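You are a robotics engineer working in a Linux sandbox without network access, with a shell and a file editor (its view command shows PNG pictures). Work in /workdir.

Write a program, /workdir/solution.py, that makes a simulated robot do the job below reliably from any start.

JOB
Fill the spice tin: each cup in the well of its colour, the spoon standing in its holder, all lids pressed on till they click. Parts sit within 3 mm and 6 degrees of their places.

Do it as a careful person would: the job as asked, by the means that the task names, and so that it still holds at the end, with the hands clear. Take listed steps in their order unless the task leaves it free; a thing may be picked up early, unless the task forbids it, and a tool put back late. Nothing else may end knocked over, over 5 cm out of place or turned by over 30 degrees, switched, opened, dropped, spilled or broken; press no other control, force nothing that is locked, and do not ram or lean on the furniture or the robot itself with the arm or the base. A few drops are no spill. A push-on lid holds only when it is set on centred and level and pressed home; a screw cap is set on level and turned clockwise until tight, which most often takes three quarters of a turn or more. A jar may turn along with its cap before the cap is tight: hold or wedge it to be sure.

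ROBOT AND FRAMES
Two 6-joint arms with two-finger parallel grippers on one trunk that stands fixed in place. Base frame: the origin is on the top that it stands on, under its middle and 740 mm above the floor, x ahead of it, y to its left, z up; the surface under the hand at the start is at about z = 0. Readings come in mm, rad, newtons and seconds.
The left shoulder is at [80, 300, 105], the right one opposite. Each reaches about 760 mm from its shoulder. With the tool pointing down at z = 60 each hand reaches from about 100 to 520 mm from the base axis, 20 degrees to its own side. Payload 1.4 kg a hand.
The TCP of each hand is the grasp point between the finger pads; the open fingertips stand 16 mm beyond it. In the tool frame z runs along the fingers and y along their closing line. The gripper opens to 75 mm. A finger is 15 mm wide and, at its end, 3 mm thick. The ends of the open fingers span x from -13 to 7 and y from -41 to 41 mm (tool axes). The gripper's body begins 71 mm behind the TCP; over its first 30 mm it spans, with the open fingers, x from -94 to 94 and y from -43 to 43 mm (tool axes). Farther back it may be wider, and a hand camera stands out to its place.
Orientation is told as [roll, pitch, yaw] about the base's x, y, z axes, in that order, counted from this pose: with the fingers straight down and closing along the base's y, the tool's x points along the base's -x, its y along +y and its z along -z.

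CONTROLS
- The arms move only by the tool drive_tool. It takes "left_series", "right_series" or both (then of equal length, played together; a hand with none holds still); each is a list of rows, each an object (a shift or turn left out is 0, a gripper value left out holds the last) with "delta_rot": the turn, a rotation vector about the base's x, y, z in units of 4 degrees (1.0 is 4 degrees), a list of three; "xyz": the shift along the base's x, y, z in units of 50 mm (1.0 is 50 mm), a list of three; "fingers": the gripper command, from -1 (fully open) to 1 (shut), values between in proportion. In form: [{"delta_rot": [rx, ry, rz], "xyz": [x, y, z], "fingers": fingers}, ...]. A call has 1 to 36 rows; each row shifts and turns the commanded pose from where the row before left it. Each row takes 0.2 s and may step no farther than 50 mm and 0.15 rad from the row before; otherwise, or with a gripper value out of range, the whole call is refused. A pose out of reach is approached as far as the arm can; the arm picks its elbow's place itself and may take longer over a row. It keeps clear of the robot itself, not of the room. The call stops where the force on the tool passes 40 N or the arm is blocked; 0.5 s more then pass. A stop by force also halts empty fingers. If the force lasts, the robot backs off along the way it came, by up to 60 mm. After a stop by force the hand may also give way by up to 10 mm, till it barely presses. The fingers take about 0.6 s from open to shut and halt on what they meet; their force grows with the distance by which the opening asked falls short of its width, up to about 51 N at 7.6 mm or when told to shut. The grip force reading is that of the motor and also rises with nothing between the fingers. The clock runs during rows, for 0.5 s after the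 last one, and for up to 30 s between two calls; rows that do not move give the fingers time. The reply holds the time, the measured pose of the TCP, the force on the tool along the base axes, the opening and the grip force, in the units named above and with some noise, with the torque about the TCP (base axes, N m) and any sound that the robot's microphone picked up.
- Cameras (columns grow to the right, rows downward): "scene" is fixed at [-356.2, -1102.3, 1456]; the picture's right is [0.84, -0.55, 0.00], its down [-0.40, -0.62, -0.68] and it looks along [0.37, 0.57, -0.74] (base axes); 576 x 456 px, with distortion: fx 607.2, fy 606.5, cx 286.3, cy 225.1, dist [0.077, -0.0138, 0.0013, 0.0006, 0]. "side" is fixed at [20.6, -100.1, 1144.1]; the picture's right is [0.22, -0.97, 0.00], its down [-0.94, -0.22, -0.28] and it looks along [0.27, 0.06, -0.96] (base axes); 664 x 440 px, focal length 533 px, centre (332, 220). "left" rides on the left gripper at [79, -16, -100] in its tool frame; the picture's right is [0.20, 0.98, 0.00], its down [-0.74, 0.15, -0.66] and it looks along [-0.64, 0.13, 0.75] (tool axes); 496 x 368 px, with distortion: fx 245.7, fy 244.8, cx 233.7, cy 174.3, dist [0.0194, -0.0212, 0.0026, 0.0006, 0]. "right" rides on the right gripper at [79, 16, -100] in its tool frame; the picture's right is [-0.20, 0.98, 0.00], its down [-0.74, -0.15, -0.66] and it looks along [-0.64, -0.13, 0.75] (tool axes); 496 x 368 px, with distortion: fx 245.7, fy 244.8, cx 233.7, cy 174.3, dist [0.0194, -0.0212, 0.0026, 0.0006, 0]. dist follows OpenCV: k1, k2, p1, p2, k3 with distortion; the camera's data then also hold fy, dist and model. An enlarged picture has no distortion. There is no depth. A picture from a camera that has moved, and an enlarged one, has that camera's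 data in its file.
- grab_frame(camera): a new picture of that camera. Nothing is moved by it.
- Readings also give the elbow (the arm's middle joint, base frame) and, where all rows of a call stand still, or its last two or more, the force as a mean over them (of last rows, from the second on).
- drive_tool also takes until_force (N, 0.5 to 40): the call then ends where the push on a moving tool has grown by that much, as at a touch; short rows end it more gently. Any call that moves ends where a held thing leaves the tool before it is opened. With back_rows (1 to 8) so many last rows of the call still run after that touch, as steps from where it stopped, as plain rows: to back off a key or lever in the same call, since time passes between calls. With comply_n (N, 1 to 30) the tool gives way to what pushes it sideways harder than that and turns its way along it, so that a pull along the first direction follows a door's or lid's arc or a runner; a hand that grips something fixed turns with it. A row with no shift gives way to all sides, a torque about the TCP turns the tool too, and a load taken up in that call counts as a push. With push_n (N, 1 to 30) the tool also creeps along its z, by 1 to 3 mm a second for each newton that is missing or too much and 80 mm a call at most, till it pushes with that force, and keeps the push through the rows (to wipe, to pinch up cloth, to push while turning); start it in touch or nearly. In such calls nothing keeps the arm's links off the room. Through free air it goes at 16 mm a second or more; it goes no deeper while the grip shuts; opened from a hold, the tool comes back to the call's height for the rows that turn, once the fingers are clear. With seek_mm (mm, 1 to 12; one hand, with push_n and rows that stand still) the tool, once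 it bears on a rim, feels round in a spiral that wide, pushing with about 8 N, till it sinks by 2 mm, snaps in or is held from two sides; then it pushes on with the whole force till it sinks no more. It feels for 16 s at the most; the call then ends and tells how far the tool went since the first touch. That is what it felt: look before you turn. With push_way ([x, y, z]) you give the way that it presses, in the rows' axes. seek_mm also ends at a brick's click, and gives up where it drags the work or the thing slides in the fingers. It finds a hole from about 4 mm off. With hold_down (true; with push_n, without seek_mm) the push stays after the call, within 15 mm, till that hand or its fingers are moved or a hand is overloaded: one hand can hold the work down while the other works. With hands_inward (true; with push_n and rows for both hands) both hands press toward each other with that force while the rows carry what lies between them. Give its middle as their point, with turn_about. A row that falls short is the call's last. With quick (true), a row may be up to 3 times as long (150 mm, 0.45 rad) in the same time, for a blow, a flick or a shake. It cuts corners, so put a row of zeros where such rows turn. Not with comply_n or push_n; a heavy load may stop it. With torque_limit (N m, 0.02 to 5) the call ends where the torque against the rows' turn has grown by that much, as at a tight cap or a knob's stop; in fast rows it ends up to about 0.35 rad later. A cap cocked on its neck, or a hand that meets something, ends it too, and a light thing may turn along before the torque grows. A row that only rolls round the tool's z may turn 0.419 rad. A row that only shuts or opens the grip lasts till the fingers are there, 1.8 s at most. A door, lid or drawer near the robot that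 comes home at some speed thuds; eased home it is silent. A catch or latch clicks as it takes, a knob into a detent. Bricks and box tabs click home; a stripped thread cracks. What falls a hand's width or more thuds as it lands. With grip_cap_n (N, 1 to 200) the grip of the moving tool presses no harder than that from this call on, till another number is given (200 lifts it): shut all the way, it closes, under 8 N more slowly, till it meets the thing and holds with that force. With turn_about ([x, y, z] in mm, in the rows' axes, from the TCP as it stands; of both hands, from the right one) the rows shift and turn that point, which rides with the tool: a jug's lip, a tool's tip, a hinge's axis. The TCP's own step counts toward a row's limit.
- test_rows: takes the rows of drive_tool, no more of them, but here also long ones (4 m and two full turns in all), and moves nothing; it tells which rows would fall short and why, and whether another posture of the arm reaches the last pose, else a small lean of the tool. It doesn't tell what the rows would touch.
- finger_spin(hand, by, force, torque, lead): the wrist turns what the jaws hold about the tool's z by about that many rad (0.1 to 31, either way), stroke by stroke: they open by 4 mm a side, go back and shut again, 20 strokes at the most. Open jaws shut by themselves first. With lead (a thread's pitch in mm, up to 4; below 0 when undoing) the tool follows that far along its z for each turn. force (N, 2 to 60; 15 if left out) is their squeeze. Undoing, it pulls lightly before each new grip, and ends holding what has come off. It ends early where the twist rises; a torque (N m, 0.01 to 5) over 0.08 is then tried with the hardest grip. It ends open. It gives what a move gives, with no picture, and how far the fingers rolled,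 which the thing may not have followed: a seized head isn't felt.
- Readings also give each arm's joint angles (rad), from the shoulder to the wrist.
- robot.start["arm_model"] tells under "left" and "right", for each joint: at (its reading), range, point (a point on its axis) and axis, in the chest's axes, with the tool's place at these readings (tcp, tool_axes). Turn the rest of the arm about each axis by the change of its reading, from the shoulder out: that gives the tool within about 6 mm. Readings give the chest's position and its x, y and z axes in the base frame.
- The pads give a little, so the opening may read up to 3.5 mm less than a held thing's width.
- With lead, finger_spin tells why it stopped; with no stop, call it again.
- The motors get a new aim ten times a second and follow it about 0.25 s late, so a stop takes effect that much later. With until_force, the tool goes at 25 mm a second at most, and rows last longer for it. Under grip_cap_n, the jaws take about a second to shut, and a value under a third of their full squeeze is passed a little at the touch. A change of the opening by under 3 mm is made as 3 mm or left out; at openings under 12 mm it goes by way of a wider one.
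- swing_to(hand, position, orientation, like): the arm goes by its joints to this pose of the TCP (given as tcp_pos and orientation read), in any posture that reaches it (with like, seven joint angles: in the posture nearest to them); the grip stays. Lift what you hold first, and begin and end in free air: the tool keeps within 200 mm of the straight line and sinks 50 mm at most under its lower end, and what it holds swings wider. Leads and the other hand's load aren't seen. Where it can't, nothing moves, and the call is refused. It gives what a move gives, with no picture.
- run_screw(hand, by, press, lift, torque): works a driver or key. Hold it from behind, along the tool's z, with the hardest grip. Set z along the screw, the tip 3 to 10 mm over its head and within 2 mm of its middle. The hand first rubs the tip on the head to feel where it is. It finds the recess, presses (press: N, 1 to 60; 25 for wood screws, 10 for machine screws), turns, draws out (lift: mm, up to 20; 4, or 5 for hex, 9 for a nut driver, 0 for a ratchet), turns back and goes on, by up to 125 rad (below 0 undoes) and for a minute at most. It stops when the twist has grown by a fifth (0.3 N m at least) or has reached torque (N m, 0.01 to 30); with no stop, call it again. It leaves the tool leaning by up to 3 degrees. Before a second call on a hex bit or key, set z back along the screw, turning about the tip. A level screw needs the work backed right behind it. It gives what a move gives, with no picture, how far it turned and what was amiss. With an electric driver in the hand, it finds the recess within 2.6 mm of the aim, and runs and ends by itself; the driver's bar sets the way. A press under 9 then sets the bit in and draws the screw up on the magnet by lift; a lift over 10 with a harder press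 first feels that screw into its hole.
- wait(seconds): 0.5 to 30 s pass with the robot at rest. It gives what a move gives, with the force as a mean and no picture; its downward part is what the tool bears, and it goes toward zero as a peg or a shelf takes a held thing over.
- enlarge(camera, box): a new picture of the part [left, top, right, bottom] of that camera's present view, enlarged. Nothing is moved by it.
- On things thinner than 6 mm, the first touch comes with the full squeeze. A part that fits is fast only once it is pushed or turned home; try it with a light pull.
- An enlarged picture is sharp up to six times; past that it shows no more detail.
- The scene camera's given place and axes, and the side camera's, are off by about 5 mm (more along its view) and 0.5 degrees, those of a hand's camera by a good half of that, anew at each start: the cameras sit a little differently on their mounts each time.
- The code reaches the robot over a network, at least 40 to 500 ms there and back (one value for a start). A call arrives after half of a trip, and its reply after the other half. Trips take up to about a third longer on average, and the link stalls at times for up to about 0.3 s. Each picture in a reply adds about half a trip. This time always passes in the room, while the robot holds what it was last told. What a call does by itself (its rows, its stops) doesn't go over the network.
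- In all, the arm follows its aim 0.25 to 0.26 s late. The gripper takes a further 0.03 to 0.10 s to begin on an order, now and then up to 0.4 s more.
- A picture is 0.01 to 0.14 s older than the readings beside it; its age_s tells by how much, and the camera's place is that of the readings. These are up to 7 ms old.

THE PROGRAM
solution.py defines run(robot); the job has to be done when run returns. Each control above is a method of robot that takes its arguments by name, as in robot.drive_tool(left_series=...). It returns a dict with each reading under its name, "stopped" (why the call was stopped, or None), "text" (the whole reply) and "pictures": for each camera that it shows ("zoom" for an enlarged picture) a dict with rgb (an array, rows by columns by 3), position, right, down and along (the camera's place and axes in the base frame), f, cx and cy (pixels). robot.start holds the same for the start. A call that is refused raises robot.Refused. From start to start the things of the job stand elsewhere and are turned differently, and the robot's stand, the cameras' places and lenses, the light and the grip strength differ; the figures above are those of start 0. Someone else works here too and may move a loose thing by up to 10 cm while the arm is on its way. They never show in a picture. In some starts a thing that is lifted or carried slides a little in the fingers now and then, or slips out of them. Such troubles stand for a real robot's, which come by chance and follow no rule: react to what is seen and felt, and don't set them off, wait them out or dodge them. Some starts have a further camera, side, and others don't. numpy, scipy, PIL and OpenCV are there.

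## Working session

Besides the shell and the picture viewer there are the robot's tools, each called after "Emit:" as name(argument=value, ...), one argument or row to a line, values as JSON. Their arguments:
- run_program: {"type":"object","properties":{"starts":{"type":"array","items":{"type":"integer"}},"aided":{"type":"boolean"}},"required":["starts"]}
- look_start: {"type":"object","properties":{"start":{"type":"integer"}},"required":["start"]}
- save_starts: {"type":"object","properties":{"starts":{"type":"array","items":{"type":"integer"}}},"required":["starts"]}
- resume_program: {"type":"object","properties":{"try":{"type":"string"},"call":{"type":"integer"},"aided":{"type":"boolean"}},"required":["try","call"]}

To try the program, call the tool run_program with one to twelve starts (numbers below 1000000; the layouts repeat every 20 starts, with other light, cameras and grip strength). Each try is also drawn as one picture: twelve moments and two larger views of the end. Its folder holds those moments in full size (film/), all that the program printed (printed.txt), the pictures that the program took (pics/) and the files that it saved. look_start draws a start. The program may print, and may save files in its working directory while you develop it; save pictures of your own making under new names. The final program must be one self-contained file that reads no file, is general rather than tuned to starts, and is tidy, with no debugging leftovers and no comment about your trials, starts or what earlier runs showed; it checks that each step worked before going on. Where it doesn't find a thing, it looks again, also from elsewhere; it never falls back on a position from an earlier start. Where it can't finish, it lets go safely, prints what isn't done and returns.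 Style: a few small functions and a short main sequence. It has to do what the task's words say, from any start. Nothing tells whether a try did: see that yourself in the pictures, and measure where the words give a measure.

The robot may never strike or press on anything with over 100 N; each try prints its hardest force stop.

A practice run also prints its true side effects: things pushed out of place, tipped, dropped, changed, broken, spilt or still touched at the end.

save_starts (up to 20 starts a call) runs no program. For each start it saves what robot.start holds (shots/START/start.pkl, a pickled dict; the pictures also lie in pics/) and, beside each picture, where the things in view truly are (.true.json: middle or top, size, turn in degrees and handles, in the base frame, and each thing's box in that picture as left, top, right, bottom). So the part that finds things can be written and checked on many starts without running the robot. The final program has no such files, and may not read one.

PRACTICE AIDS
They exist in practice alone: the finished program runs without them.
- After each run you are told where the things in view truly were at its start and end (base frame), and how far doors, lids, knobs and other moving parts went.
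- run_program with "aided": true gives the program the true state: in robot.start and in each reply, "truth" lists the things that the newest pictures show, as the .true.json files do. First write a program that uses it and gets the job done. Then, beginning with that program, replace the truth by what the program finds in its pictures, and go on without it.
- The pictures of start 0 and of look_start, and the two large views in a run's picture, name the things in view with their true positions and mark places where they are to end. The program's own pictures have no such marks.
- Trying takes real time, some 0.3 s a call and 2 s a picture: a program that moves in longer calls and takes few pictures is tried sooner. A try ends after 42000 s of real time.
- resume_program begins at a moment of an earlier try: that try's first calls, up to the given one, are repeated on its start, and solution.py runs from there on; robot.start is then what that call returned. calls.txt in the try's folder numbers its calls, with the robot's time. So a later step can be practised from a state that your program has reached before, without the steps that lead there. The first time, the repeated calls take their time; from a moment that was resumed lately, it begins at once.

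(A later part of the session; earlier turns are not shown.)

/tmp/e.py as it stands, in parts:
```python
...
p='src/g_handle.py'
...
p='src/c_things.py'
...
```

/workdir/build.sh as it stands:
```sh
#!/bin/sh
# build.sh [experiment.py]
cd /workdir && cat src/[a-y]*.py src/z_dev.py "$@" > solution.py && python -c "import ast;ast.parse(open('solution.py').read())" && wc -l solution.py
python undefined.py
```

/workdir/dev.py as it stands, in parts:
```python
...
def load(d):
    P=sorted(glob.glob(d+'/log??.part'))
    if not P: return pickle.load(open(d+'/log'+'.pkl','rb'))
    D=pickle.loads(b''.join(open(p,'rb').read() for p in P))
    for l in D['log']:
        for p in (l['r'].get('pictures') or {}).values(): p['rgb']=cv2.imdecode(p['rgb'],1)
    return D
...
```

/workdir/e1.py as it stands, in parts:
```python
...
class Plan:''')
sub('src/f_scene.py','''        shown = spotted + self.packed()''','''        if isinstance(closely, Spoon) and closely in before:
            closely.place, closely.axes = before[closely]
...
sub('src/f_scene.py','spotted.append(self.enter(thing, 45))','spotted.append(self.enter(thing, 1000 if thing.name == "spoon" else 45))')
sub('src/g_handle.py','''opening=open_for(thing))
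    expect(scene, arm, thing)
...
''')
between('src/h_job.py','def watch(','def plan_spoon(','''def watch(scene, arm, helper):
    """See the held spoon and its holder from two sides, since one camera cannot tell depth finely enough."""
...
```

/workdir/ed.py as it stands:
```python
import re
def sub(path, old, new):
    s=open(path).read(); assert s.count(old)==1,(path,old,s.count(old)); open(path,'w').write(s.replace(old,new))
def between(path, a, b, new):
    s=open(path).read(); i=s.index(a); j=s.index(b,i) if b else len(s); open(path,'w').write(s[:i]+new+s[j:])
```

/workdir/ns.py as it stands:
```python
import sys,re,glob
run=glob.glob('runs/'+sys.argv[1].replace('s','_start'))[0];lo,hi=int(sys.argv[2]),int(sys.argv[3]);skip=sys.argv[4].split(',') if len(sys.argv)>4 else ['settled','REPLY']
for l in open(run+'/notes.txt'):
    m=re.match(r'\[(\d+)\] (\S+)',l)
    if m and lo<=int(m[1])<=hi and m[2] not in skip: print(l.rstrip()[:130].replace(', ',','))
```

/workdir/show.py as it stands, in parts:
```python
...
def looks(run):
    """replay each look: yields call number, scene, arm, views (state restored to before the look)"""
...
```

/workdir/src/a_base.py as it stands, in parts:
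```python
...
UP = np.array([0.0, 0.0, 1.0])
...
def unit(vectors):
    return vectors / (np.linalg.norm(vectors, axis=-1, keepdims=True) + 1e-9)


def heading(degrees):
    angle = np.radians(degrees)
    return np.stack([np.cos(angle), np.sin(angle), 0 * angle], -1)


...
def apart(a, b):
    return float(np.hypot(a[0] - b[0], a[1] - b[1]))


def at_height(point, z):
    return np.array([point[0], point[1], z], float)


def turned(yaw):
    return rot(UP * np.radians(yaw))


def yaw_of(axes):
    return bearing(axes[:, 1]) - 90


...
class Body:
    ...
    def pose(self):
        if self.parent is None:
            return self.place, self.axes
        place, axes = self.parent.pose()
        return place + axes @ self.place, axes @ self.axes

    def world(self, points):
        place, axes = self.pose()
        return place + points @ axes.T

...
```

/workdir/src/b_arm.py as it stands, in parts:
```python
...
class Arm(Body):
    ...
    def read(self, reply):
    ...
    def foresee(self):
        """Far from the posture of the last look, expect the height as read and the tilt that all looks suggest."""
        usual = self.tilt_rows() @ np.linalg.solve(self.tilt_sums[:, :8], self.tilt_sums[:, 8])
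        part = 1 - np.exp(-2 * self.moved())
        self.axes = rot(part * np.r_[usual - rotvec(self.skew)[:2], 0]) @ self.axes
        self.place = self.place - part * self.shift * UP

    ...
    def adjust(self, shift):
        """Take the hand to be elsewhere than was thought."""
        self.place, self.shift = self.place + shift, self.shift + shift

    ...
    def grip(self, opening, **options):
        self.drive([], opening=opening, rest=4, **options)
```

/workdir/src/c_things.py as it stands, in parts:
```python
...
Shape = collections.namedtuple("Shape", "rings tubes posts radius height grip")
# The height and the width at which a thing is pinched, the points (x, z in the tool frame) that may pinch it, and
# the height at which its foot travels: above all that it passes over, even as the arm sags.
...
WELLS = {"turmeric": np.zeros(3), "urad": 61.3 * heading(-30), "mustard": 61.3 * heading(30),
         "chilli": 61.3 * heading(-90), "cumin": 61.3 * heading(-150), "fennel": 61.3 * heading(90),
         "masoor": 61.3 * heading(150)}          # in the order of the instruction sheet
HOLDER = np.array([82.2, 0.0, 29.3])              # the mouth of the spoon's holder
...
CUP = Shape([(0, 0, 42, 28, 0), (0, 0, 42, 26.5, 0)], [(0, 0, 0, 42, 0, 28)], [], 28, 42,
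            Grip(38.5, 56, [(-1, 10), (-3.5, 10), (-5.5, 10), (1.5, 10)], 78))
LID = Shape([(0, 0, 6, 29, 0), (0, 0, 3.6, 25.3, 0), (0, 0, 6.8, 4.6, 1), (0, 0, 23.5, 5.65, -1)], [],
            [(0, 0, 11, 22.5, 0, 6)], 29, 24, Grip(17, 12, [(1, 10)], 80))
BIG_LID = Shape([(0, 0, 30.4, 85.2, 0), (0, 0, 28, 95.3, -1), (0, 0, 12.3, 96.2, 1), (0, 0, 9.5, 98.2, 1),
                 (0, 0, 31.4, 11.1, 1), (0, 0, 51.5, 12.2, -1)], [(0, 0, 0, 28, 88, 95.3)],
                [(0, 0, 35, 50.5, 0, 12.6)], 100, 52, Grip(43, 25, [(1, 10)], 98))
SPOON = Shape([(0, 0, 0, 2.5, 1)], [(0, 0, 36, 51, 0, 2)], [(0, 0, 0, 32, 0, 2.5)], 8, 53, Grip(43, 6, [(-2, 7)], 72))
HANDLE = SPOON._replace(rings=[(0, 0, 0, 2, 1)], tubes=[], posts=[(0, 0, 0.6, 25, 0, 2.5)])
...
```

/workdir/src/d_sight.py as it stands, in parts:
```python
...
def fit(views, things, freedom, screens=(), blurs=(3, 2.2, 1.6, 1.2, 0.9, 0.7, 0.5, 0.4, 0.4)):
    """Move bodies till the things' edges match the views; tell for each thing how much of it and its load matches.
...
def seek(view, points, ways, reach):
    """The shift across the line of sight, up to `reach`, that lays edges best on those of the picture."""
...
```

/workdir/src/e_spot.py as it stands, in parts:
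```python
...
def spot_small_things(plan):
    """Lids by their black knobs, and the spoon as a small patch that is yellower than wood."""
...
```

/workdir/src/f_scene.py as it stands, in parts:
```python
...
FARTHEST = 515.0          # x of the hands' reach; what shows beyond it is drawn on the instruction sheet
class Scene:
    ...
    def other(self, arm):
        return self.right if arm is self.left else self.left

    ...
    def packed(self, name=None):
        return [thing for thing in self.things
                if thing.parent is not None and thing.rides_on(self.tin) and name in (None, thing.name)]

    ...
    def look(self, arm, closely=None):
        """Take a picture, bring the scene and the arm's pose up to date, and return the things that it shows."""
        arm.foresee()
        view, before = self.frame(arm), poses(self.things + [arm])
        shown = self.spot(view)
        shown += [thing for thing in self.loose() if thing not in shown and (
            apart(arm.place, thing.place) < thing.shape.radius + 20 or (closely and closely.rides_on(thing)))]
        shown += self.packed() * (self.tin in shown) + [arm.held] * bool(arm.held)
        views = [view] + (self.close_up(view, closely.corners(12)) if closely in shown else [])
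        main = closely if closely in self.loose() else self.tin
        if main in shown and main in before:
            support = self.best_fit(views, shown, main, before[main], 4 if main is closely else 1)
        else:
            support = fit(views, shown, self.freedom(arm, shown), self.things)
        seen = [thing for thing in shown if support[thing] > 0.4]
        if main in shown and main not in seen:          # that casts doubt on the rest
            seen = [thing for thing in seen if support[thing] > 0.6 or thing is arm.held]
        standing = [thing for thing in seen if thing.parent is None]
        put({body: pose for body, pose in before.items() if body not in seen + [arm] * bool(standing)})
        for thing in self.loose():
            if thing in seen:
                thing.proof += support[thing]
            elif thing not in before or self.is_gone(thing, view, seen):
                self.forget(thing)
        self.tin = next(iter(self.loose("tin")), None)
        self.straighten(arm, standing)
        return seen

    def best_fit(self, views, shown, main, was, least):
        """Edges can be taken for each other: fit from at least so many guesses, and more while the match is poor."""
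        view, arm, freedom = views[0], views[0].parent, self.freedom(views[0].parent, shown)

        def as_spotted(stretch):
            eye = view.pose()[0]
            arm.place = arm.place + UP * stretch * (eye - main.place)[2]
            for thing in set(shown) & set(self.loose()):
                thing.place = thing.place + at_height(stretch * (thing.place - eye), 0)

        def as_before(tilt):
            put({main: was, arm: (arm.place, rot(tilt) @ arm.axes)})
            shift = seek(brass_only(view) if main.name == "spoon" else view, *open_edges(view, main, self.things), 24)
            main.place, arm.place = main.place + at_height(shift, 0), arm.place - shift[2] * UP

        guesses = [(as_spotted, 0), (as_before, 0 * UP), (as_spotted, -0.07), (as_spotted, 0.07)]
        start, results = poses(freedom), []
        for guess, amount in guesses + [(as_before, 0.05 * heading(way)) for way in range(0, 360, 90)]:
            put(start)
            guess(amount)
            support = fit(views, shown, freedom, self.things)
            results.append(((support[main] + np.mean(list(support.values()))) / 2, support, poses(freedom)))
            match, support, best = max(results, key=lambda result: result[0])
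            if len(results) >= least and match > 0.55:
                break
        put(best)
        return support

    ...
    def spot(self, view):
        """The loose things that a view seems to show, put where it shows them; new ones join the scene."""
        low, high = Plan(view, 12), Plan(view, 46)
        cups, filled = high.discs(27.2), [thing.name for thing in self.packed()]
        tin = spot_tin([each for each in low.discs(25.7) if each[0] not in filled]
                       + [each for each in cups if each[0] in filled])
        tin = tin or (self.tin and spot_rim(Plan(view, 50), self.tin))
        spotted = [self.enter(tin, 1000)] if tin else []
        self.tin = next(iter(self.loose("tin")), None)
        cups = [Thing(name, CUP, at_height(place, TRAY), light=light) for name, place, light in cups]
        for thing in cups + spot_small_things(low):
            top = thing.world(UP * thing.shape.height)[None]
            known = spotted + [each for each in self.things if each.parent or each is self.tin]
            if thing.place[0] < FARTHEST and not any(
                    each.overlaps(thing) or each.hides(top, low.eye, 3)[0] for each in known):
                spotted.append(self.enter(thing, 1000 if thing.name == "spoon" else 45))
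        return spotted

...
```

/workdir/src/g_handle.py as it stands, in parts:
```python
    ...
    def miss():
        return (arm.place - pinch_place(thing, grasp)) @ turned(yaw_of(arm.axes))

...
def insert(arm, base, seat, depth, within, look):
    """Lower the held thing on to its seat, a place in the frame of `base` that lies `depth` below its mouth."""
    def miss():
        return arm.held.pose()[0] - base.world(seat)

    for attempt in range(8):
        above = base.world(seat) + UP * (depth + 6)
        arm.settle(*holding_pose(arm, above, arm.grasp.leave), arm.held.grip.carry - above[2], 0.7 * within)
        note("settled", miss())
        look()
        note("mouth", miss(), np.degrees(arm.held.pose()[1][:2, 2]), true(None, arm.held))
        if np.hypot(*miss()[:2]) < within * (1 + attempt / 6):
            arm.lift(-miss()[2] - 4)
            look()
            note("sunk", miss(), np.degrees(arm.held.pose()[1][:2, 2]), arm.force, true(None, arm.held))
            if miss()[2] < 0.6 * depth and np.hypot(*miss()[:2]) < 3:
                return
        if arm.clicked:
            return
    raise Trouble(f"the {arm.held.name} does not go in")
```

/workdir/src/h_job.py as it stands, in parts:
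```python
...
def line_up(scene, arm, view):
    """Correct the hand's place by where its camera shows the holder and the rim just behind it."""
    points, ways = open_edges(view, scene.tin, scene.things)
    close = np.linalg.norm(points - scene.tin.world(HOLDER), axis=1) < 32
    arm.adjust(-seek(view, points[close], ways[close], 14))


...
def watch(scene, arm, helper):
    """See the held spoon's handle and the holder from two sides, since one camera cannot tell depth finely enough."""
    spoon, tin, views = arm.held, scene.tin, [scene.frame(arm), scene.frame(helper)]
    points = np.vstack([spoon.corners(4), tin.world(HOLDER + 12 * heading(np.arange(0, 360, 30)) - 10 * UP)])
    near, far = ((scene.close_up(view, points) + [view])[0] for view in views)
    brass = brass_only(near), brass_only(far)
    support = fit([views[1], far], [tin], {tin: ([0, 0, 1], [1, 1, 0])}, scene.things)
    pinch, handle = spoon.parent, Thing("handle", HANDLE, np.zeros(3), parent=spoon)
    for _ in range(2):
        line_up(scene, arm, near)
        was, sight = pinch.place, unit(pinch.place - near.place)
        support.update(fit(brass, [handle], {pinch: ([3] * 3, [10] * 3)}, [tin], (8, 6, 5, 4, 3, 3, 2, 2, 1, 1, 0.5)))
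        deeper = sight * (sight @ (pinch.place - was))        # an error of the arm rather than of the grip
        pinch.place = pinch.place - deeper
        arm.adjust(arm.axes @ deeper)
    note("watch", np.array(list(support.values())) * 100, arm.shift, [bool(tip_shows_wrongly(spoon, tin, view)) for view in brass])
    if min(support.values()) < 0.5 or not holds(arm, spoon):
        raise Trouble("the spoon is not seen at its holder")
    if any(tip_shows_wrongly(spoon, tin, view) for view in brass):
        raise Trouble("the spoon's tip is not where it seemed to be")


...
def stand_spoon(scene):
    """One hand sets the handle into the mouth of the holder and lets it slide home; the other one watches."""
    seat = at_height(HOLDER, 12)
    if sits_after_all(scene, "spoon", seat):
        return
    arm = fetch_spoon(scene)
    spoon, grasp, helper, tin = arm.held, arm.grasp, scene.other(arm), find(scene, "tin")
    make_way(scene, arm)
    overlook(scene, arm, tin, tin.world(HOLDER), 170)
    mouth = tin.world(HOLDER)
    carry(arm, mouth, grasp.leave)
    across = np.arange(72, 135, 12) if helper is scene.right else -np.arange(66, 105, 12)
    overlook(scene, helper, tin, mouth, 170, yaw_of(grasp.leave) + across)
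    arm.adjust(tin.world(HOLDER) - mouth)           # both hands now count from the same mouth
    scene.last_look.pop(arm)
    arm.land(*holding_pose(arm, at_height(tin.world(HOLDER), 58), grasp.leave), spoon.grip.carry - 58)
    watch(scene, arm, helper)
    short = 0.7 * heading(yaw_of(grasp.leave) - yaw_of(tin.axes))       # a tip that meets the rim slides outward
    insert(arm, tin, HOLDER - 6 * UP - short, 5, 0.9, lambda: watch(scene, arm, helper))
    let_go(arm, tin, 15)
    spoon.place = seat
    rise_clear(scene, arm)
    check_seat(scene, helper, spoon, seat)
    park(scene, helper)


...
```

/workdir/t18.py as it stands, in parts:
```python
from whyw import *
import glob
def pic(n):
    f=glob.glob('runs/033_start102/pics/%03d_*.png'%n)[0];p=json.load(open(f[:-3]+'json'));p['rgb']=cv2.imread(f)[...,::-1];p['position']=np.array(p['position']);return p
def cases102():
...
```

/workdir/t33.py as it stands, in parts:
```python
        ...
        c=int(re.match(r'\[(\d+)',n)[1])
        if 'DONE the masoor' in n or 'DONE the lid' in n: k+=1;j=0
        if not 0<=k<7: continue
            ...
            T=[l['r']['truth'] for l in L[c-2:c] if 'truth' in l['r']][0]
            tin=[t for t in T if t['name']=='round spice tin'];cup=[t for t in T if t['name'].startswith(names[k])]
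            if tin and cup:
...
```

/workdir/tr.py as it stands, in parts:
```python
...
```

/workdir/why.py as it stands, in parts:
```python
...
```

View /workdir/pics/m.jpg

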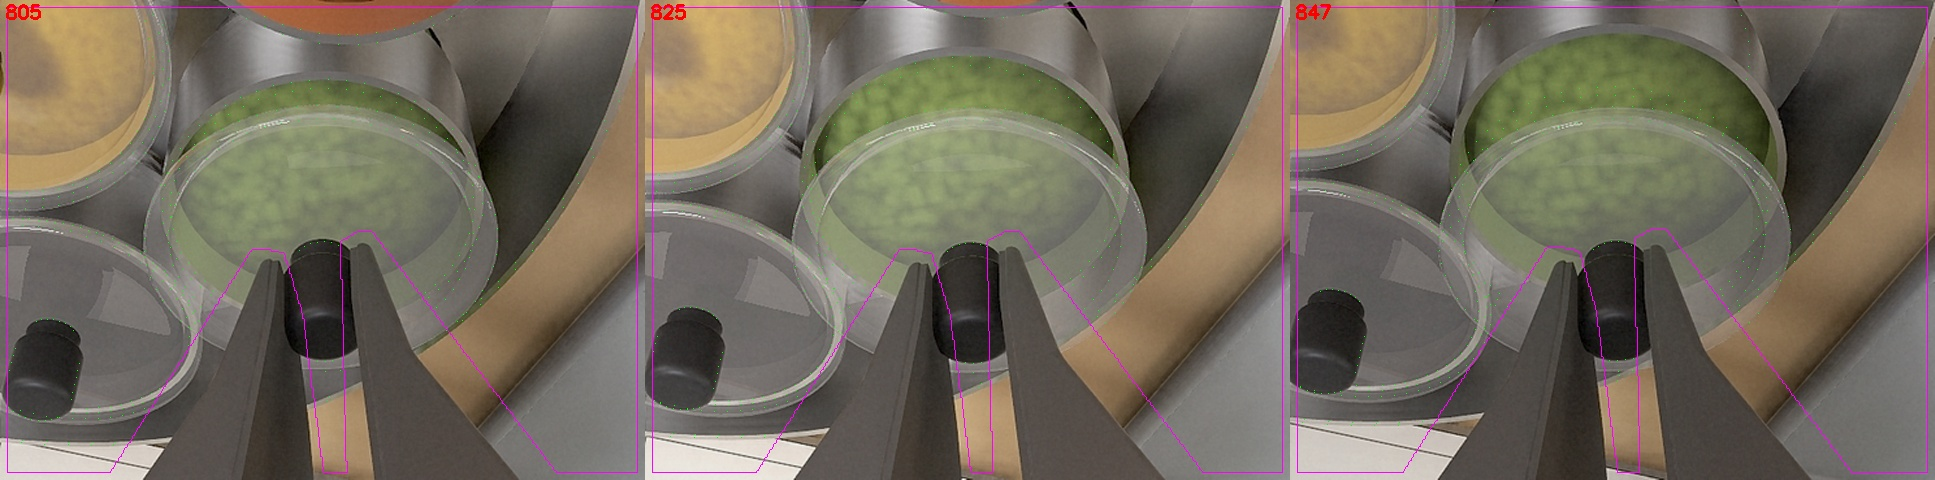

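```bash
cd /workdir && cat > t34.py <<'E'
from show import *
import re
out=[]
for run in sys.argv[1:]:
    run=run.replace('s','_start');L=load('runs/'+run)['log'];N=open(f'runs/{run}/notes.txt').read().splitlines();k=-1;names=list(WELLS);want={}
    for n in N:
        c=int(re.match(r'\[(\d+)',n)[1])
        if 'DONE the masoor' in n or 'DONE the lid' in n: k+=1
        if 0<=k<7 and '] mouth' in n and not('131' in run and c>850): want[c-1]=names[k]
    for n,make in looks(run):
        if n not in want: continue
        T=L[n-1]['r']['truth'];tin=[t for t in T if t['name']=='round spice tin'];cup=[t for t in T if t['name'].startswith(want[n])]
        lid=[t for t in T if 'clear' in t['name'] and cup and apart(t['centre'],cup[0]['centre'])<20]
        if not(tin and cup and lid): continue
        tr=((np.array(lid[0]['centre'])-cup[0]['centre'])@turned(tin[0]['yaw']+90))[:2];row=[]
        for keep in(1,0.5,0):
            S,a,V=make()
            for c in S.packed():
                if c.shape is CUP: w=WELLS[c.name]+4*UP;c.place=w+keep*(c.place-w)
            S.look(a,a.held);row.append(np.linalg.norm(((a.held.world(12*UP)-S.packed(want[n])[0].pose()[0])@S.tin.axes)[:2]-tr))
        out.append(row)
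        if max(row)>2: print(run,n,want[n],np.array(row))
out=np.array(out);print(len(out),np.sqrt((out**2).mean(0)),np.median(out,0),np.percentile(out,90,0))
E
export OMP_NUM_THREADS=1; (timeout 570 python t34.py 040s131 040s120 040s122 040s124 040s130 > /tmp/a.txt & timeout 570 python t34.py 040s121 040s123 040s125 040s128 040s129 > /tmp/b.txt; wait); cat /tmp/a.txt /tmp/b.txt
```

```text
040_start131 817 fennel [3.47 2.44 1.4 ]
040_start131 832 fennel [5.13 0.7  0.63]
040_start131 847 fennel [11.07  1.85  0.76]
80 [1.64 0.84 0.82] [0.72 0.68 0.68] [1.32 1.2  1.2 ]
040_start123 584 mustard [0.48 1.14 2.08]
040_start128 577 urad [2.2  2.2  2.18]
040_start128 824 fennel [1.03 2.12 3.1 ]
040_start128 834 fennel [1.6  1.86 2.07]
72 [0.78 0.81 0.93] [0.59 0.6  0.62] [1.26 1.26 1.3 ]
```

```bash
cd /workdir && python - <<'E'
from ed import *
sub('src/f_scene.py','''        arm.foresee()
        view, before''','''        arm.foresee()
        self.centre_cups()
        view, before''')
sub('src/f_scene.py','''    def best_fit(self''','''    def centre_cups(self):
        """A seated cup has little play in its well: draw it back toward the middle, so that errors do not add up."""
        for cup in self.packed():
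            if cup.seated and cup.shape is CUP:
                cup.place = at_height((cup.place + WELLS[cup.name]) / 2, cup.place[2])

    def best_fit(self''')
sub('src/f_scene.py','''        for thing in cups + spot_small_things(low):
''','''        done = [thing.name for thing in self.packed() if thing.seated and thing.shape is not LID]
        for thing in cups + spot_small_things(low):
''')
sub('src/f_scene.py','''            if thing.place[0] < FARTHEST and not any(''','''            if thing.name not in done and thing.place[0] < FARTHEST and not any(''')
E
python stats.py 040 | cut -c1-220; python ns.py 040s125 120 200 | grep -v -e '] watch' -e settled | cut -c1-150; python tr.py 040_start129 60 870 tin 2>/dev/null | head -20
```

```text
click big [('10', 3), ('16', 6), ('22', 1)]
click lid [('10', 62), ('16', 17), ('22', 1)]
mouth big [(1, 2), (2, 5), (3, 1), (4, 1), (5, 1)]
mouth cup [(1, 16), (2, 63), (3, 4), (6, 1)]
mouth lid [(1, 20), (2, 39), (3, 8), (4, 10), (6, 1), (7, 2)]
mouth parking [(31, 1)]
mouth spoon [(1, 5), (2, 3), (3, 2), (5, 1), (6, 1)]
over [(1, 144), (2, 95), (3, 27), (4, 8), (5, 1)]
sunk big [(1, 10)]
sunk cup [(1, 84)]
sunk lid [(1, 65), (2, 12), (4, 2), (7, 1)]
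sunk parking [(13, 1)]
sunk spoon [(1, 10), (2, 1), (4, 1)]
down_-z med -0.2 [(3.4, '040s128[135]'), (5.7, '040s122[476]'), (7.8, '040s126[327]')]
down_y med 0.8 [(2.6, '040s126[75]'), (2.6, '040s131[569]'), (2.8, '040s131[71]')]
down_z med 0.2 [(5.4, '040s129[691]'), (5.7, '040s122[294]'), (7.6, '040s129[259]')]
grip_x w0 med 1.3 [(1.7, '040s122[74]'), (1.8, '040s129[67]'), (2.2, '040s123[70]')]
grip_x w1 med 1.0 [(2.7, '040s131[962]'), (2.8, '040s131[705]'), (3.5, '040s130[382]')]
grip_x w2 med 0.5 [(0.9, '040s125[870]'), (1.2, '040s121[715]'), (1.4, '040s122[971]')]
grip_x w5 med 0.9 [(2.8, '040s120[434]'), (3.0, '040s130[181]'), (3.4, '040s125[434]')]
grip_z w0 med 0.4 [(1.5, '040s131[74]'), (2.5, '040s129[67]'), (3.0, '040s130[69]')]
grip_z w1 med 0.1 [(2.1, '040s131[612]'), (2.6, '040s128[657]'), (2.6, '040s130[477]')]
grip_z w2 med 1.2 [(1.6, '040s125[870]'), (1.7, '040s122[971]'), (2.1, '040s124[816]')]
grip_z w5 med -0.6 [(1.9, '040s123[429]'), (2.0, '040s130[258]'), (2.7, '040s131[225]')]
mouths med 2.0 [(7.0, '040s126[526]'), (7.0, '040s127[847]'), (31.0, '040s131[1272]')]
pressF med 17.7 [(23.3, '040s131[524]'), (23.7, '040s123[720]'), (23.7, '040s124[491]')]
sunk_F med 5.6 [(11.6, '040s127[825]'), (11.8, '040s130[494]'), (11.8, '040s131[1251]')]
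sunk_tilt med 0.5 [(5.2, '040s131[1189]'), (6.0, '040s131[1262]'), (6.0, '040s131[1113]')]
[127] mouth [-0.2,-0.2,9.4] [-0.4,0.1] TRUE [81.0,-0.6] z32 t2
[132] sunk [3.9,-1.0,-1.7] [-0.8,0.4] [0.3,-0.1,1.5] TRUE [81.0,-0.6] z22 t3
[142] mouth [-3.8,-0.2,12.0] [-0.1,-0.1] TRUE [77.0,-0.7] z35 t2
[146] TROUBLE the spoon: stopped in row 13 (left hand): the held thing left the tool; the commanded pose is now the measured one
[153] seated spoon [-2.9,-0.8,3.0] 4.2 TRUE [83.0,0.9] z12 t5
[153] DONE the spoon
[153] relay turmeric [262.1,163.5,4.0] [319.0,25.0,4.0] 10 left
[157] hover turmeric [0.8,3.0,0.0] 10 [0.1,2.7,2.8]
[160] over turmeric [2.3,-0.5,14.6] 2.0
[164] over turmeric [-0.4,-0.5,18.0] 2.1
[165] down [-1.1,-0.9,-0.2]
[168] gripped 54.6 [-0.5,-0.0,-2.0] [-0.1,0.8,0.0]
[170] lifted [-0.6,0.1,-2.3] [0.2,0.4,-0.0]
[177] fetch turmeric [317.1,25.8,4.0] 10
[181] hover turmeric [-0.9,-17.7,0.0] 15 [-0.0,-0.0,2.0]
[184] hover turmeric [0.4,-0.3,0.0] 10 [-0.0,-0.0,2.2]
[187] over turmeric [-2.1,-2.6,18.4] 1.7
[191] over turmeric [-2.0,1.2,18.3] 1.7
[195] over turmeric [-0.2,-0.9,19.2] 2.1
[196] down [-1.4,-1.8,-0.3]
[199] gripped 55.0 [-0.9,0.2,-3.6] [0.3,0.3,-0.0]
```

```bash
cd /workdir && for s in 125 129; do sed -n '1,/DONE the spoon/p' runs/040_start$s/notes.txt | grep -E 'mouth|sunk|watch|TROUBLE' | sed 's/, /,/g; s/\[False,False\]//' | cut -c1-130; echo; done; cat whyw.py | head -30
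```

```text
[88] watch [79.9,84.5] [0.5,2.0,1.0] 
[100] watch [79.9,85.2] [1.0,2.7,3.0] 
[100] mouth [1.2,0.4,13.3] [0.5,-0.0] TRUE [82.0,1.9] z37 t1
[106] watch [80.4,84.7] [1.0,2.6,3.0] 
[106] mouth [0.3,-0.1,11.4] [0.5,-0.2] TRUE [81.0,1.8] z34 t2
[111] watch [77.9,52.6] [1.0,0.5,2.8] 
[111] sunk [5.3,-0.5,-4.5] [0.1,0.2] [1.1,0.3,1.3] TRUE [81.0,-0.6] z19 t2
[119] watch [80.0,84.8] [0.6,2.6,3.3] 
[119] mouth [-4.5,-0.5,13.9] [0.1,-0.0] TRUE [76.0,-0.7] z37 t2
[127] watch [79.7,85.4] [0.0,2.9,2.9] 
[127] mouth [-0.2,-0.2,9.4] [-0.4,0.1] TRUE [81.0,-0.6] z32 t2
[132] watch [78.3,61.6] [-2.0,0.1,3.3] 
[132] sunk [3.9,-1.0,-1.7] [-0.8,0.4] [0.3,-0.1,1.5] TRUE [81.0,-0.6] z22 t3
[142] watch [80.3,85.5] [0.1,2.7,2.9] 
[142] mouth [-3.8,-0.2,12.0] [-0.1,-0.1] TRUE [77.0,-0.7] z35 t2
[146] TROUBLE the spoon: stopped in row 13 (left hand): the held thing left the tool; the commanded pose is now the measured one

[81] watch [79.9,85.0] [2.6,6.4,6.5] 
[87] watch [78.0,85.0] [3.3,5.3,7.2] 
[87] mouth [-0.1,-1.2,8.8] [1.1,-0.6] TRUE [80.1,0.2] z32 t0
[95] watch [77.4,85.6] [3.4,5.3,7.2] 
[95] mouth [0.7,0.2,9.7] [-0.3,0.1] TRUE [80.1,2.2] z33 t1
[100] watch [77.5,86.0] [2.3,5.3,7.7] 
[100] sunk [2.5,-0.6,4.4] [-2.0,0.3] [-2.5,-0.1,4.8] TRUE [82.1,0.1] z28 t2
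[108] watch [78.9,85.6] [3.3,5.3,7.2] 
[108] mouth [1.0,0.5,10.5] [0.2,-0.5] TRUE [81.1,1.2] z34 t0
[113] watch [75.8,85.9] [2.4,5.3,7.7] 
[113] sunk [2.4,-0.3,4.6] [-1.2,-0.2] [-2.8,-1.4,4.1] TRUE [82.1,1.1] z29 t2
[127] watch [78.1,85.7] [3.1,5.7,7.5] 
[127] mouth [-0.5,1.0,12.1] [0.1,-0.3] TRUE [79.1,2.2] z35 t0
[132] watch [76.1,85.8] [3.0,5.0,7.5] 
[132] sunk [3.0,-1.0,4.1] [-1.8,-0.1] [-2.7,-0.6,5.4] TRUE [81.1,1.2] z29 t2
[146] watch [78.2,85.5] [3.6,5.3,7.5] 
[146] mouth [-0.4,1.8,12.5] [0.1,-0.6] TRUE [79.2,4.2] z36 t0
[156] watch [77.8,85.5] [3.1,5.3,7.1] 
[156] mouth [-1.3,-0.1,11.1] [0.0,0.1] TRUE [78.1,2.3] z35 t1
[161] watch [74.3,86.0] [3.1,4.6,7.8] 
[161] sunk [1.4,-1.8,-0.1] [-0.7,0.5] [0.8,0.0,1.9] TRUE [81.1,-0.2] z22 t1

from show import *
import dev
dev.note=lambda *a:None
def watches(run):
    d=load(f'/workdir/runs/{run}');S=Scene(Fake(d['start']));A={'left':S.left,'right':S.right};L=d['log']
    for i,l in enumerate(L):
        if 'left_tcp_pos' in l['r']:
            for a in A.values(): a.read(l['r'])
        if [x['name'] for x in L[i:i+4]]==['grab_frame']*2+['enlarge']*2:
            def make(i=i):
                restore(S,L[i]['state']);a,h=A[L[i]['kw']['camera']],A[L[i+1]['kw']['camera']]
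                S.frame=lambda x:View(x,L[i+(x is h)]['r']['pictures'][x.side]);S.close_up=lambda v,p:[View(v.parent,L[i+2+(v.parent is h)]['r']['pictures']['zoom'])]
                T=L[i]['r'].get('truth',[])+L[i+1]['r'].get('truth',[])
                return S,a,h,{t['name']:t for t in T}
            yield i+4+d.get('first',0),make
if __name__=='__main__':
  out=[];F=dev.fit
  def spy(views,things,*a,**k):
    s=F(views,things,*a,**k);spy.ims=[overlay(v,[S.tin]+things,float(sys.argv[1]),others=S.things) for v in views[-2:]];spy.s=s;spy.c=[v.pixels(S.tin.world(HOLDER+UP*12)*.6+.4*things[0].pose()[0]) for v in views[-2:]];return s
  dev.fit=spy
  for arg in sys.argv[2:]:
    run,want=arg.split(':');run=run.replace('s','_start')
    for n,make in watches(run):
        if str(n) in want.split(',') or want=='all':
            S,a,h,T=make();b=a.place.copy()
            try: watch(S,a,h)
            except Trouble as e: print(e)
            sp=a.held
            print(n,np.array(list(spy.s.values())),'seek',(a.place-b).round(1),'foot',S.tin.local(sp.pose()[0]).round(1),np.degrees(sp.pose()[1][:2,2]).round(1),'mid',S.tin.local(sp.world(UP*26))[:2].round(1),'pinch',sp.parent.place.round(1),[(S.tin.axes.T@(np.array(t['centre'])-T['round spice tin']['centre'])).round(1).tolist()[:2]+t['foot_top_z'][:1]+[t['tilt']] for t in T.values() if 'spoon' in t['name']])
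            for im,c in zip(spy.ims,spy.c): im=cv2.getRectSubPix(im,(480,480),tuple(map(float,c*float(sys.argv[1]))));cv2.putText(im,str(n),(5,18),0,.6,(0,0,255),2);out.append(im)
```

```bash
cd /workdir && python whyw.py 1.6 040s125:106,111,132 | cut -c1-220
```

```text
106 [0.85] seek [ 0.1 -0.2  0. ] foot [82.3  0.6 34.7] [ 0.5 -0.2] mid [82.5  0.5] pinch [-3.2  0.6  7.3] [[81.0, -0.7, 34.0, 2]]
111 [0.53] seek [-0.1 -2.1 -0.2] foot [87.3  0.1 18.8] [0.1 0.2] mid [87.3  0.2] pinch [-2.8  5.6  6.8] [[81.0, -1.8, 19.0, 2]]
132 [0.62] seek [-2.  -2.9  0.5] foot [85.9 -0.4 21.6] [-0.8  0.4] mid [85.5 -0.2] pinch [-2.3  6.5  7.2] [[81.0, -1.8, 22.0, 3]]
```

View /workdir/pics/m.jpg

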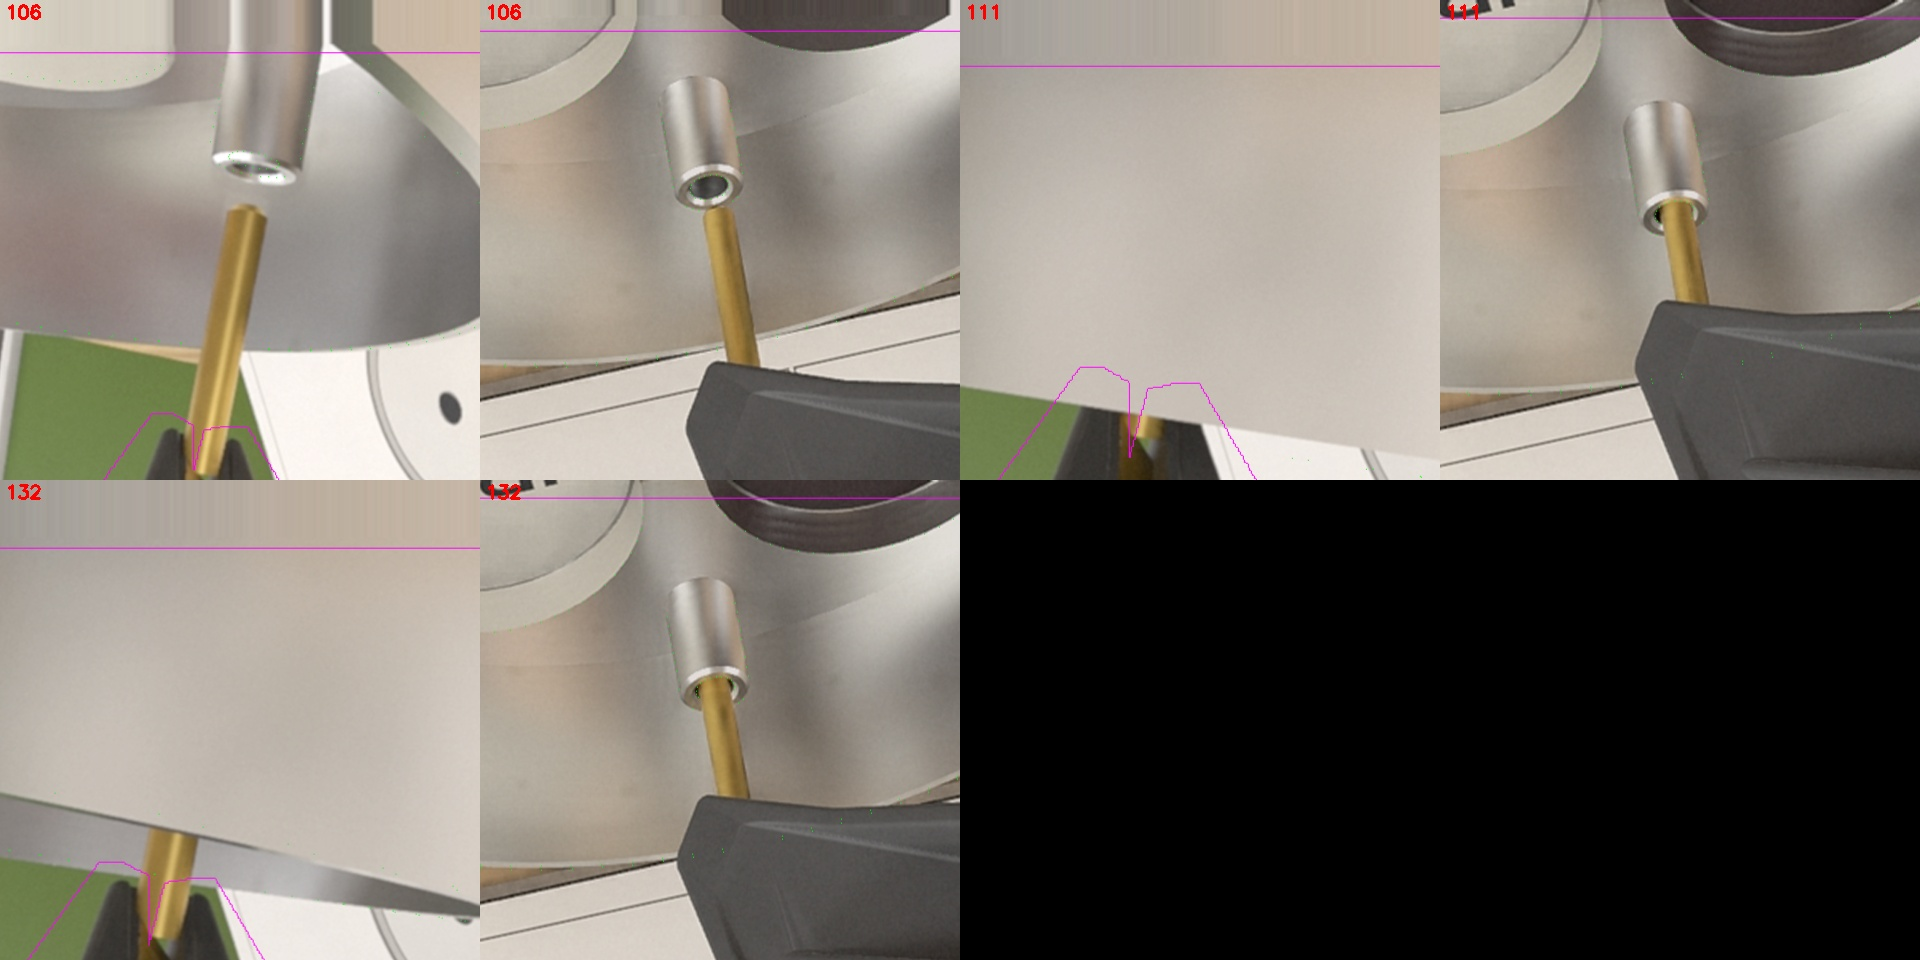

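```bash
cd /workdir && python - <<'E'
from ed import *
sub('src/h_job.py','''    close = np.linalg.norm(points - scene.tin.world(HOLDER), axis=1) < 32
    arm.adjust(-seek(view, points[close], ways[close], 14))
''','''    distance = np.linalg.norm(points - scene.tin.world(HOLDER), axis=1)
    if (distance < 7).sum() > 10:           # else the tin's wall hides the holder
        arm.adjust(-seek(view, points[distance < 32], ways[distance < 32], 14))
''')
sub('src/h_job.py','''        support.update(fit(brass, [handle], {pinch: ([3] * 3, [10] * 3)}, [tin], (8, 6, 5, 4, 3, 3, 2, 2, 1, 1, 0.5)))
''','''        support.update(fit(brass, [handle], {pinch: ([3, 3, 3], [10, 0.7, 10])}, [tin],
                           blurs=(8, 6, 5, 4, 3, 3, 2, 2, 1, 1, 0.5)))
''')
E
python whyw.py 1.6 040s125:88,106,111,132 | cut -c1-220; cat t21.py | head -30
python - <<'E'
import glob,re,json
for f in sorted(glob.glob('/workdir/runs/0[34][0-9]_*/notes.txt')):
    if '036' in f: continue
    seq=[];m=None
    for n in open(f):
        v=re.findall(r'\[.*?\]',n)
        if '] mouth' in n: m=json.loads(v[1])[:2]
        if '] sunk' in n: seq.append((m,json.loads(v[1])))
        if 'DONE' in n or 'TROUBLE' in n:
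            if len(seq)>2 and not '131' in f: print(f.split('/')[3],n.split('the ',1)[-1][:14].strip(),' '.join(f'{a}>{b}'.replace(' ','') for a,b in seq[:7]))
            seq=[]
E
```

```text
88 [0.84] seek [ 6.9  8.6 -1.6] foot [89.3  8.8 62.5] [-0.6 -0.7] mid [89.   8.5] pinch [-4.3  0.3  6.5] [[88.0, 7.4, 63.0, 2]]
106 [0.85] seek [ 0.  -0.1  0. ] foot [82.4  0.6 34.6] [ 0.1 -0.1] mid [82.4  0.5] pinch [-3.2  0.5  7.3] [[81.0, -0.7, 34.0, 2]]
111 [0.55] seek [-0.2  0.3 -0. ] foot [82.9  0.3 19.3] [0.1 0.1] mid [82.9  0.3] pinch [-3.3  0.7  7.2] [[81.0, -1.8, 19.0, 2]]
132 [0.61] seek [-0.   0.1 -0. ] foot [82.6 -0.3 21.3] [-0.9  0.4] mid [82.2 -0.1] pinch [-2.9  0.5  7.8] [[81.0, -1.8, 22.0, 3]]
from t18 import *
from multiprocessing import Pool
def do(run):
    cv2.setNumThreads(1);R=[]
    for k,(n,make) in enumerate(watches(run)):
        if run=='030_start26' and k>0: break
        S,a,h,T=make();sup=[];dev.note=lambda *x:sup.append(x);err=''
        try: watch(S,a,h)
        except Trouble as e: err=str(e)
        sp=a.held;t=[t for t in T.values() if 'spoon' in t['name']]
        if not t or 'round spice tin' not in T: continue
        t=t[0];tin=T['round spice tin'];tr=(np.array(t['centre'])-tin['centre'])@turned(tin['yaw']+90)
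        R.append((run,n,k,np.r_[S.tin.local(sp.world(UP*26))[:2]-tr[:2],sp.pose()[0][2]-t['foot_top_z'][0]],err,t['foot_top_z'][0]))
    return R
if __name__=='__main__':
    runs=[r for r in sorted(p.split('/')[1] for p in glob.glob('runs/0*/log00.part')) if r>=(sys.argv[1] if len(sys.argv)>1 else '029') and r!='029_start25']
    with Pool(2) as P: A=sum(P.map(do,runs,1),[])
    E=np.array([x[3] for x in A if x[2]]);print(len(A),E.mean(0).round(2),E.std(0).round(2))
    for x in A:
        if np.abs(x[3]).max()>2.2 or x[4]: print(x[:3],x[3].round(1),x[4:])
030_start25 lid of the ura [-0.8,0.4]>[-3.1,-0.2,4.3] [0.2,-0.4]>[-2.0,-1.3,3.1] [0.3,0.6]>[-0.2,-0.0,1.2]
030_start31 lid of the mas [0.1,0.1]>[-2.3,-2.3,3.8] [0.3,0.2]>[-2.7,-2.4,4.1] [0.5,1.0]>[-0.1,-0.1,1.8]
030_start36 lid of the fen [-0.6,-0.5]>[-2.1,-2.0,3.6] [-0.9,0.3]>[-2.8,-1.3,4.1] [1.4,0.3]>[-0.5,-0.7,1.4]
031_start32 lid of the mus [-0.0,-0.7]>[-1.6,-1.4,2.9] [0.1,-1.0]>[-1.8,-1.9,2.4] [-0.5,0.6]>[0.0,0.3,0.5]
031_start32 lid of the chi [-0.1,-1.0]>[-2.5,-1.6,3.4] [0.3,0.6]>[-2.8,0.0,3.0] [0.7,-0.9]>[-0.1,-0.0,1.1]
031_start35 lid of the mas [0.6,-0.1]>[-1.7,-2.6,3.4] [-0.4,1.2]>[-3.5,-0.9,3.5] [-0.8,0.4]>[-0.2,-0.0,1.4]
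035_start44 lid of the fen [0.2,0.0]>[-2.0,-1.8,2.4] [-0.0,-0.3]>[-2.6,-1.0,3.3] [0.1,-0.3]>[-1.8,-1.6,2.3]
035_start57 lid of the mus [0.1,-0.7]>[-2.7,-1.9,3.7] [-0.2,-0.5]>[-3.0,-1.3,3.9] [-0.3,0.5]>[-0.2,0.1,1.2]
040_start124 lid of the mas [-1.0,0.1]>[-2.1,-0.1,3.4] [-0.5,-0.1]>[-2.5,-0.6,3.2] [-0.0,0.4]>[-2.1,-0.2,3.2] [0.5,-0.4]>[-0.6,-0.7,0.8]
040_start126 lid of the ura [0.5,-0.8]>[-2.8,-0.9,2.7] [0.1,-0.7]>[-2.3,-0.3,2.5] [-0.3,-0.1]>[-2.7,0.1,2.8] [0.2,-0.2]>[-2.5,0.0,2.7] [-0.4,-0.2]>[-2.4,-0.5,2.5] [0.2,-0.0]>[-2.3,0.1,2.7] [0.4,-0.4]>[0.2,-0.3,0.6]
040_start127 lid of the fen [-0.4,-0.6]>[-1.5,-1.8,3.1] [0.0,0.4]>[-2.9,-2.3,3.9] [-1.0,0.6]>[-3.0,-1.3,3.3] [-0.6,0.3]>[-1.8,-0.9,2.3]
040_start129 spoon [0.7,0.2]>[2.5,-0.6,4.4] [1.0,0.5]>[2.4,-0.3,4.6] [-0.5,1.0]>[3.0,-1.0,4.1] [-1.3,-0.1]>[1.4,-1.8,-0.1]
```

```bash
cd /workdir && python - <<'E'
import glob,re,json,numpy as np
R=[]
for f in sorted(glob.glob('/workdir/runs/0[34][0-9]_*/notes.txt')):
    if '036' in f or '131' in f: continue
    seq=[];m=None
    for n in open(f):
        v=re.findall(r'\[.*?\]',n)
        if '] mouth' in n: m=json.loads(v[1])[:2]
        if '] sunk' in n: seq.append((m,json.loads(v[1])))
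        if '] press' in n: p=json.loads(v[2])
        if 'DONE the lid' in n or 'DONE the big' in n:
            b=np.arctan2(p[1]+300,p[0]-80);A=np.array([[np.cos(b),-np.sin(b)],[np.sin(b),np.cos(b)]])
            for a,s in seq: R.append([*(a@A),*(s[:2]@A),s[2],'big' in n,np.hypot(p[1]+300,p[0]-80)])
        if 'DONE' in n or 'TROUBLE' in n: seq=[]
R=np.array(R);np.set_printoptions(precision=2,suppress=True)
for big in(0,1):
    r=R[R[:,5]==big];bad=r[:,4]>(4.8 if big else 2.2);print(len(r),bad.mean(),r[bad,:5].mean(0),r[~bad,:5].mean(0))
    for lo,hi in((-3,-.7),(-.7,-.3),(-.3,0),(0,.3),(.3,.7),(.7,3)):
        m=(r[:,0]>=lo)&(r[:,0]<hi);print('  ',lo,hi,m.sum(),bad[m].sum())
E
```

```text
298 0.21140939597315436 [-0.06 -0.05 -2.59 -0.07  3.28] [ 0.23 -0.   -0.44 -0.14  1.21]
   -3 -0.7 16 6
   -0.7 -0.3 35 14
   -0.3 0 55 15
   0 0.3 67 15
   0.3 0.7 84 11
   0.7 3 41 2
35 0.05714285714285714 [ 0.89 -0.06  2.83 -0.9   8.05] [ 0.26 -0.15  0.64 -0.14  1.12]
   -3 -0.7 1 0
   -0.7 -0.3 2 0
   -0.3 0 4 0
   0 0.3 13 0
   0.3 0.7 7 0
   0.7 3 8 2
```

```bash
cd /workdir && python - <<'E'
from ed import *
sub('src/g_handle.py','''    for attempt in range(8):
        above = base.world(seat) + UP * (depth + 6)
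''','''    aim = arm.held.grip.ahead * heading(yaw_of(arm.grasp.leave))
    for attempt in range(8):
        above = base.world(seat) + aim + UP * (depth + 6)
''')
sub('src/g_handle.py','''        if np.hypot(*miss()[:2]) < within * (1 + attempt / 6):''','''        if apart(miss(), aim) < within * (1 + attempt / 6):''')
sub('src/g_handle.py','''                return
        if arm.clicked:''','''                return
            aim = aim - 0.6 * unit(at_height(miss(), 0))
        if arm.clicked:''')
sub('src/h_job.py','''    short = 0.7 * heading(yaw_of(grasp.leave) - yaw_of(tin.axes))       # a tip that meets the rim slides outward
    insert(arm, tin, HOLDER - 6 * UP - short, 5,''','''    insert(arm, tin, HOLDER - 6 * UP, 5,''')
between('src/c_things.py','# The height and the width at which','TRAY = ','''# The height and the width at which a thing is pinched; the points (x, z in the tool frame) that may pinch it; the
# height at which its foot travels, above all that it passes over even as the arm sags; and how far ahead of its
# seat it is aimed, since the soft wrist lets it slide off one side of a rim more readily than off the other.
Grip = collections.namedtuple("Grip", "height width pads carry ahead")
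''')
sub('src/c_things.py','(1.5, 10)], 78))','(1.5, 10)], 78, 0))')
sub('src/c_things.py','[(1, 10)], 80))','[(1, 10)], 80, 0.7))')
sub('src/c_things.py','[(1, 10)], 98))','[(1, 10)], 98, 0))')
sub('src/c_things.py','8, 53, Grip(43, 6, [(-2, 7)], 72))','8, 53,\n              Grip(43, 6, [(-2, 7)], 72, -0.7))')
E
OMP_NUM_THREADS=1 timeout 560 python t21.py 035 2>&1 | tail -20; ./build.sh x5.py
```

```text
121 [ 0.71 -0.09  0.43] [0.74 0.93 0.73]
('035_start59', 99, 3) [ 0.4 -0.3  2.3] ('', 21.0)
('039_start41', 89, 0) [-52.8  31.1  -2.1] ('the spoon is not seen at its holder', 43.0)
('040_start125', 119, 4) [3.2 0.7 0.6] ('', 37.0)
('040_start125', 142, 7) [3.4 1.  1.3] ('', 35.0)
('040_start129', 146, 8) [ 2.1 -2.8 -0.2] ('', 36.0)
('040_start129', 156, 9) [ 2.1 -2.4 -0.6] ('', 35.0)
('040_start131', 101, 2) [1.6 0.3 2.3] ('', 21.0)
1569 solution.py
```

```bash
cd /workdir && sed -n '74,90p' runs/039_start41/calls.txt | tr '\n' ';'; echo; C=$(sed -n '74,85p' runs/039_start41/calls.txt | grep grab | cut -d' ' -f1 | tr '\n' ','); python why.py 1.2 039s41:$C | cut -c1-110
```

```text
74 116.2 s grab_frame;75 116.4 s enlarge;76 118.8 s drive_tool;77 118.8 s grab_frame;78 123.6 s drive_tool;79 123.7 s grab_frame;80 123.9 s enlarge;81 129.6 s drive_tool;82 132.0 s drive_tool;83 132.1 s grab_frame;84 132.3 s enlarge;85 137.8 s drive_tool;86 137.8 s grab_frame;87 138.1 s grab_frame;88 138.2 s enlarge;89 138.2 s enlarge;90 139.7 s drive_tool;
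039_start41 74 left [411. 268.  51.]
    tin 0.49[346, -197] spoo 0.68
    tin 0.53[347, -207] spoo 0.68
    tin 0.40[353, -156] spoo 0.68
    tin 0.53[342, -245] spoo 0.68
   -> [0.2  0.84 2.71] [-0.    0.    8.75]
039_start41 77 left [411. 269. 118.]
    spoo 0.86
   -> [0.63 2.09 2.71] [-0.    0.    1.08]
039_start41 79 left [325. -62. 180.]
    tin 0.32[341, -205] spoo 0.83
    tin 0.34[362, -193] spoo 0.83
    tin 0.31[341, -184] spoo 0.83
    tin 0.31[358, -217] spoo 0.83
    tin 0.34[342, -202] spoo 0.83
    tin 0.34[354, -194] spoo 0.83
    tin 0.34[359, -199] spoo 0.83
    tin 0.42[326, -217] spoo 0.83
   -> [ 1.22 -1.34  2.72] [-0.    0.    0.21]
039_start41 83 right [ 270. -317.  180.]
    lid 0.52[397, -394] tin 0.31[328, -217]
    lid 0.51[397, -393] tin 0.43[314, -205]
    lid 0.36[385, -393] tin 0.31[320, -228]
    lid 0.54[413, -394] tin 0.29[339, -205]
    lid 0.18[388, -391] tin 0.35[312, -196]
    lid 0.46[390, -392] tin 0.38[308, -203]
    lid 0.19[388, -383] tin 0.44[315, -206]
    lid 0.28[396, -394] tin 0.42[318, -205]
   -> [ 0.58 -1.74  1.29] [-0.   -0.   -1.25]
```

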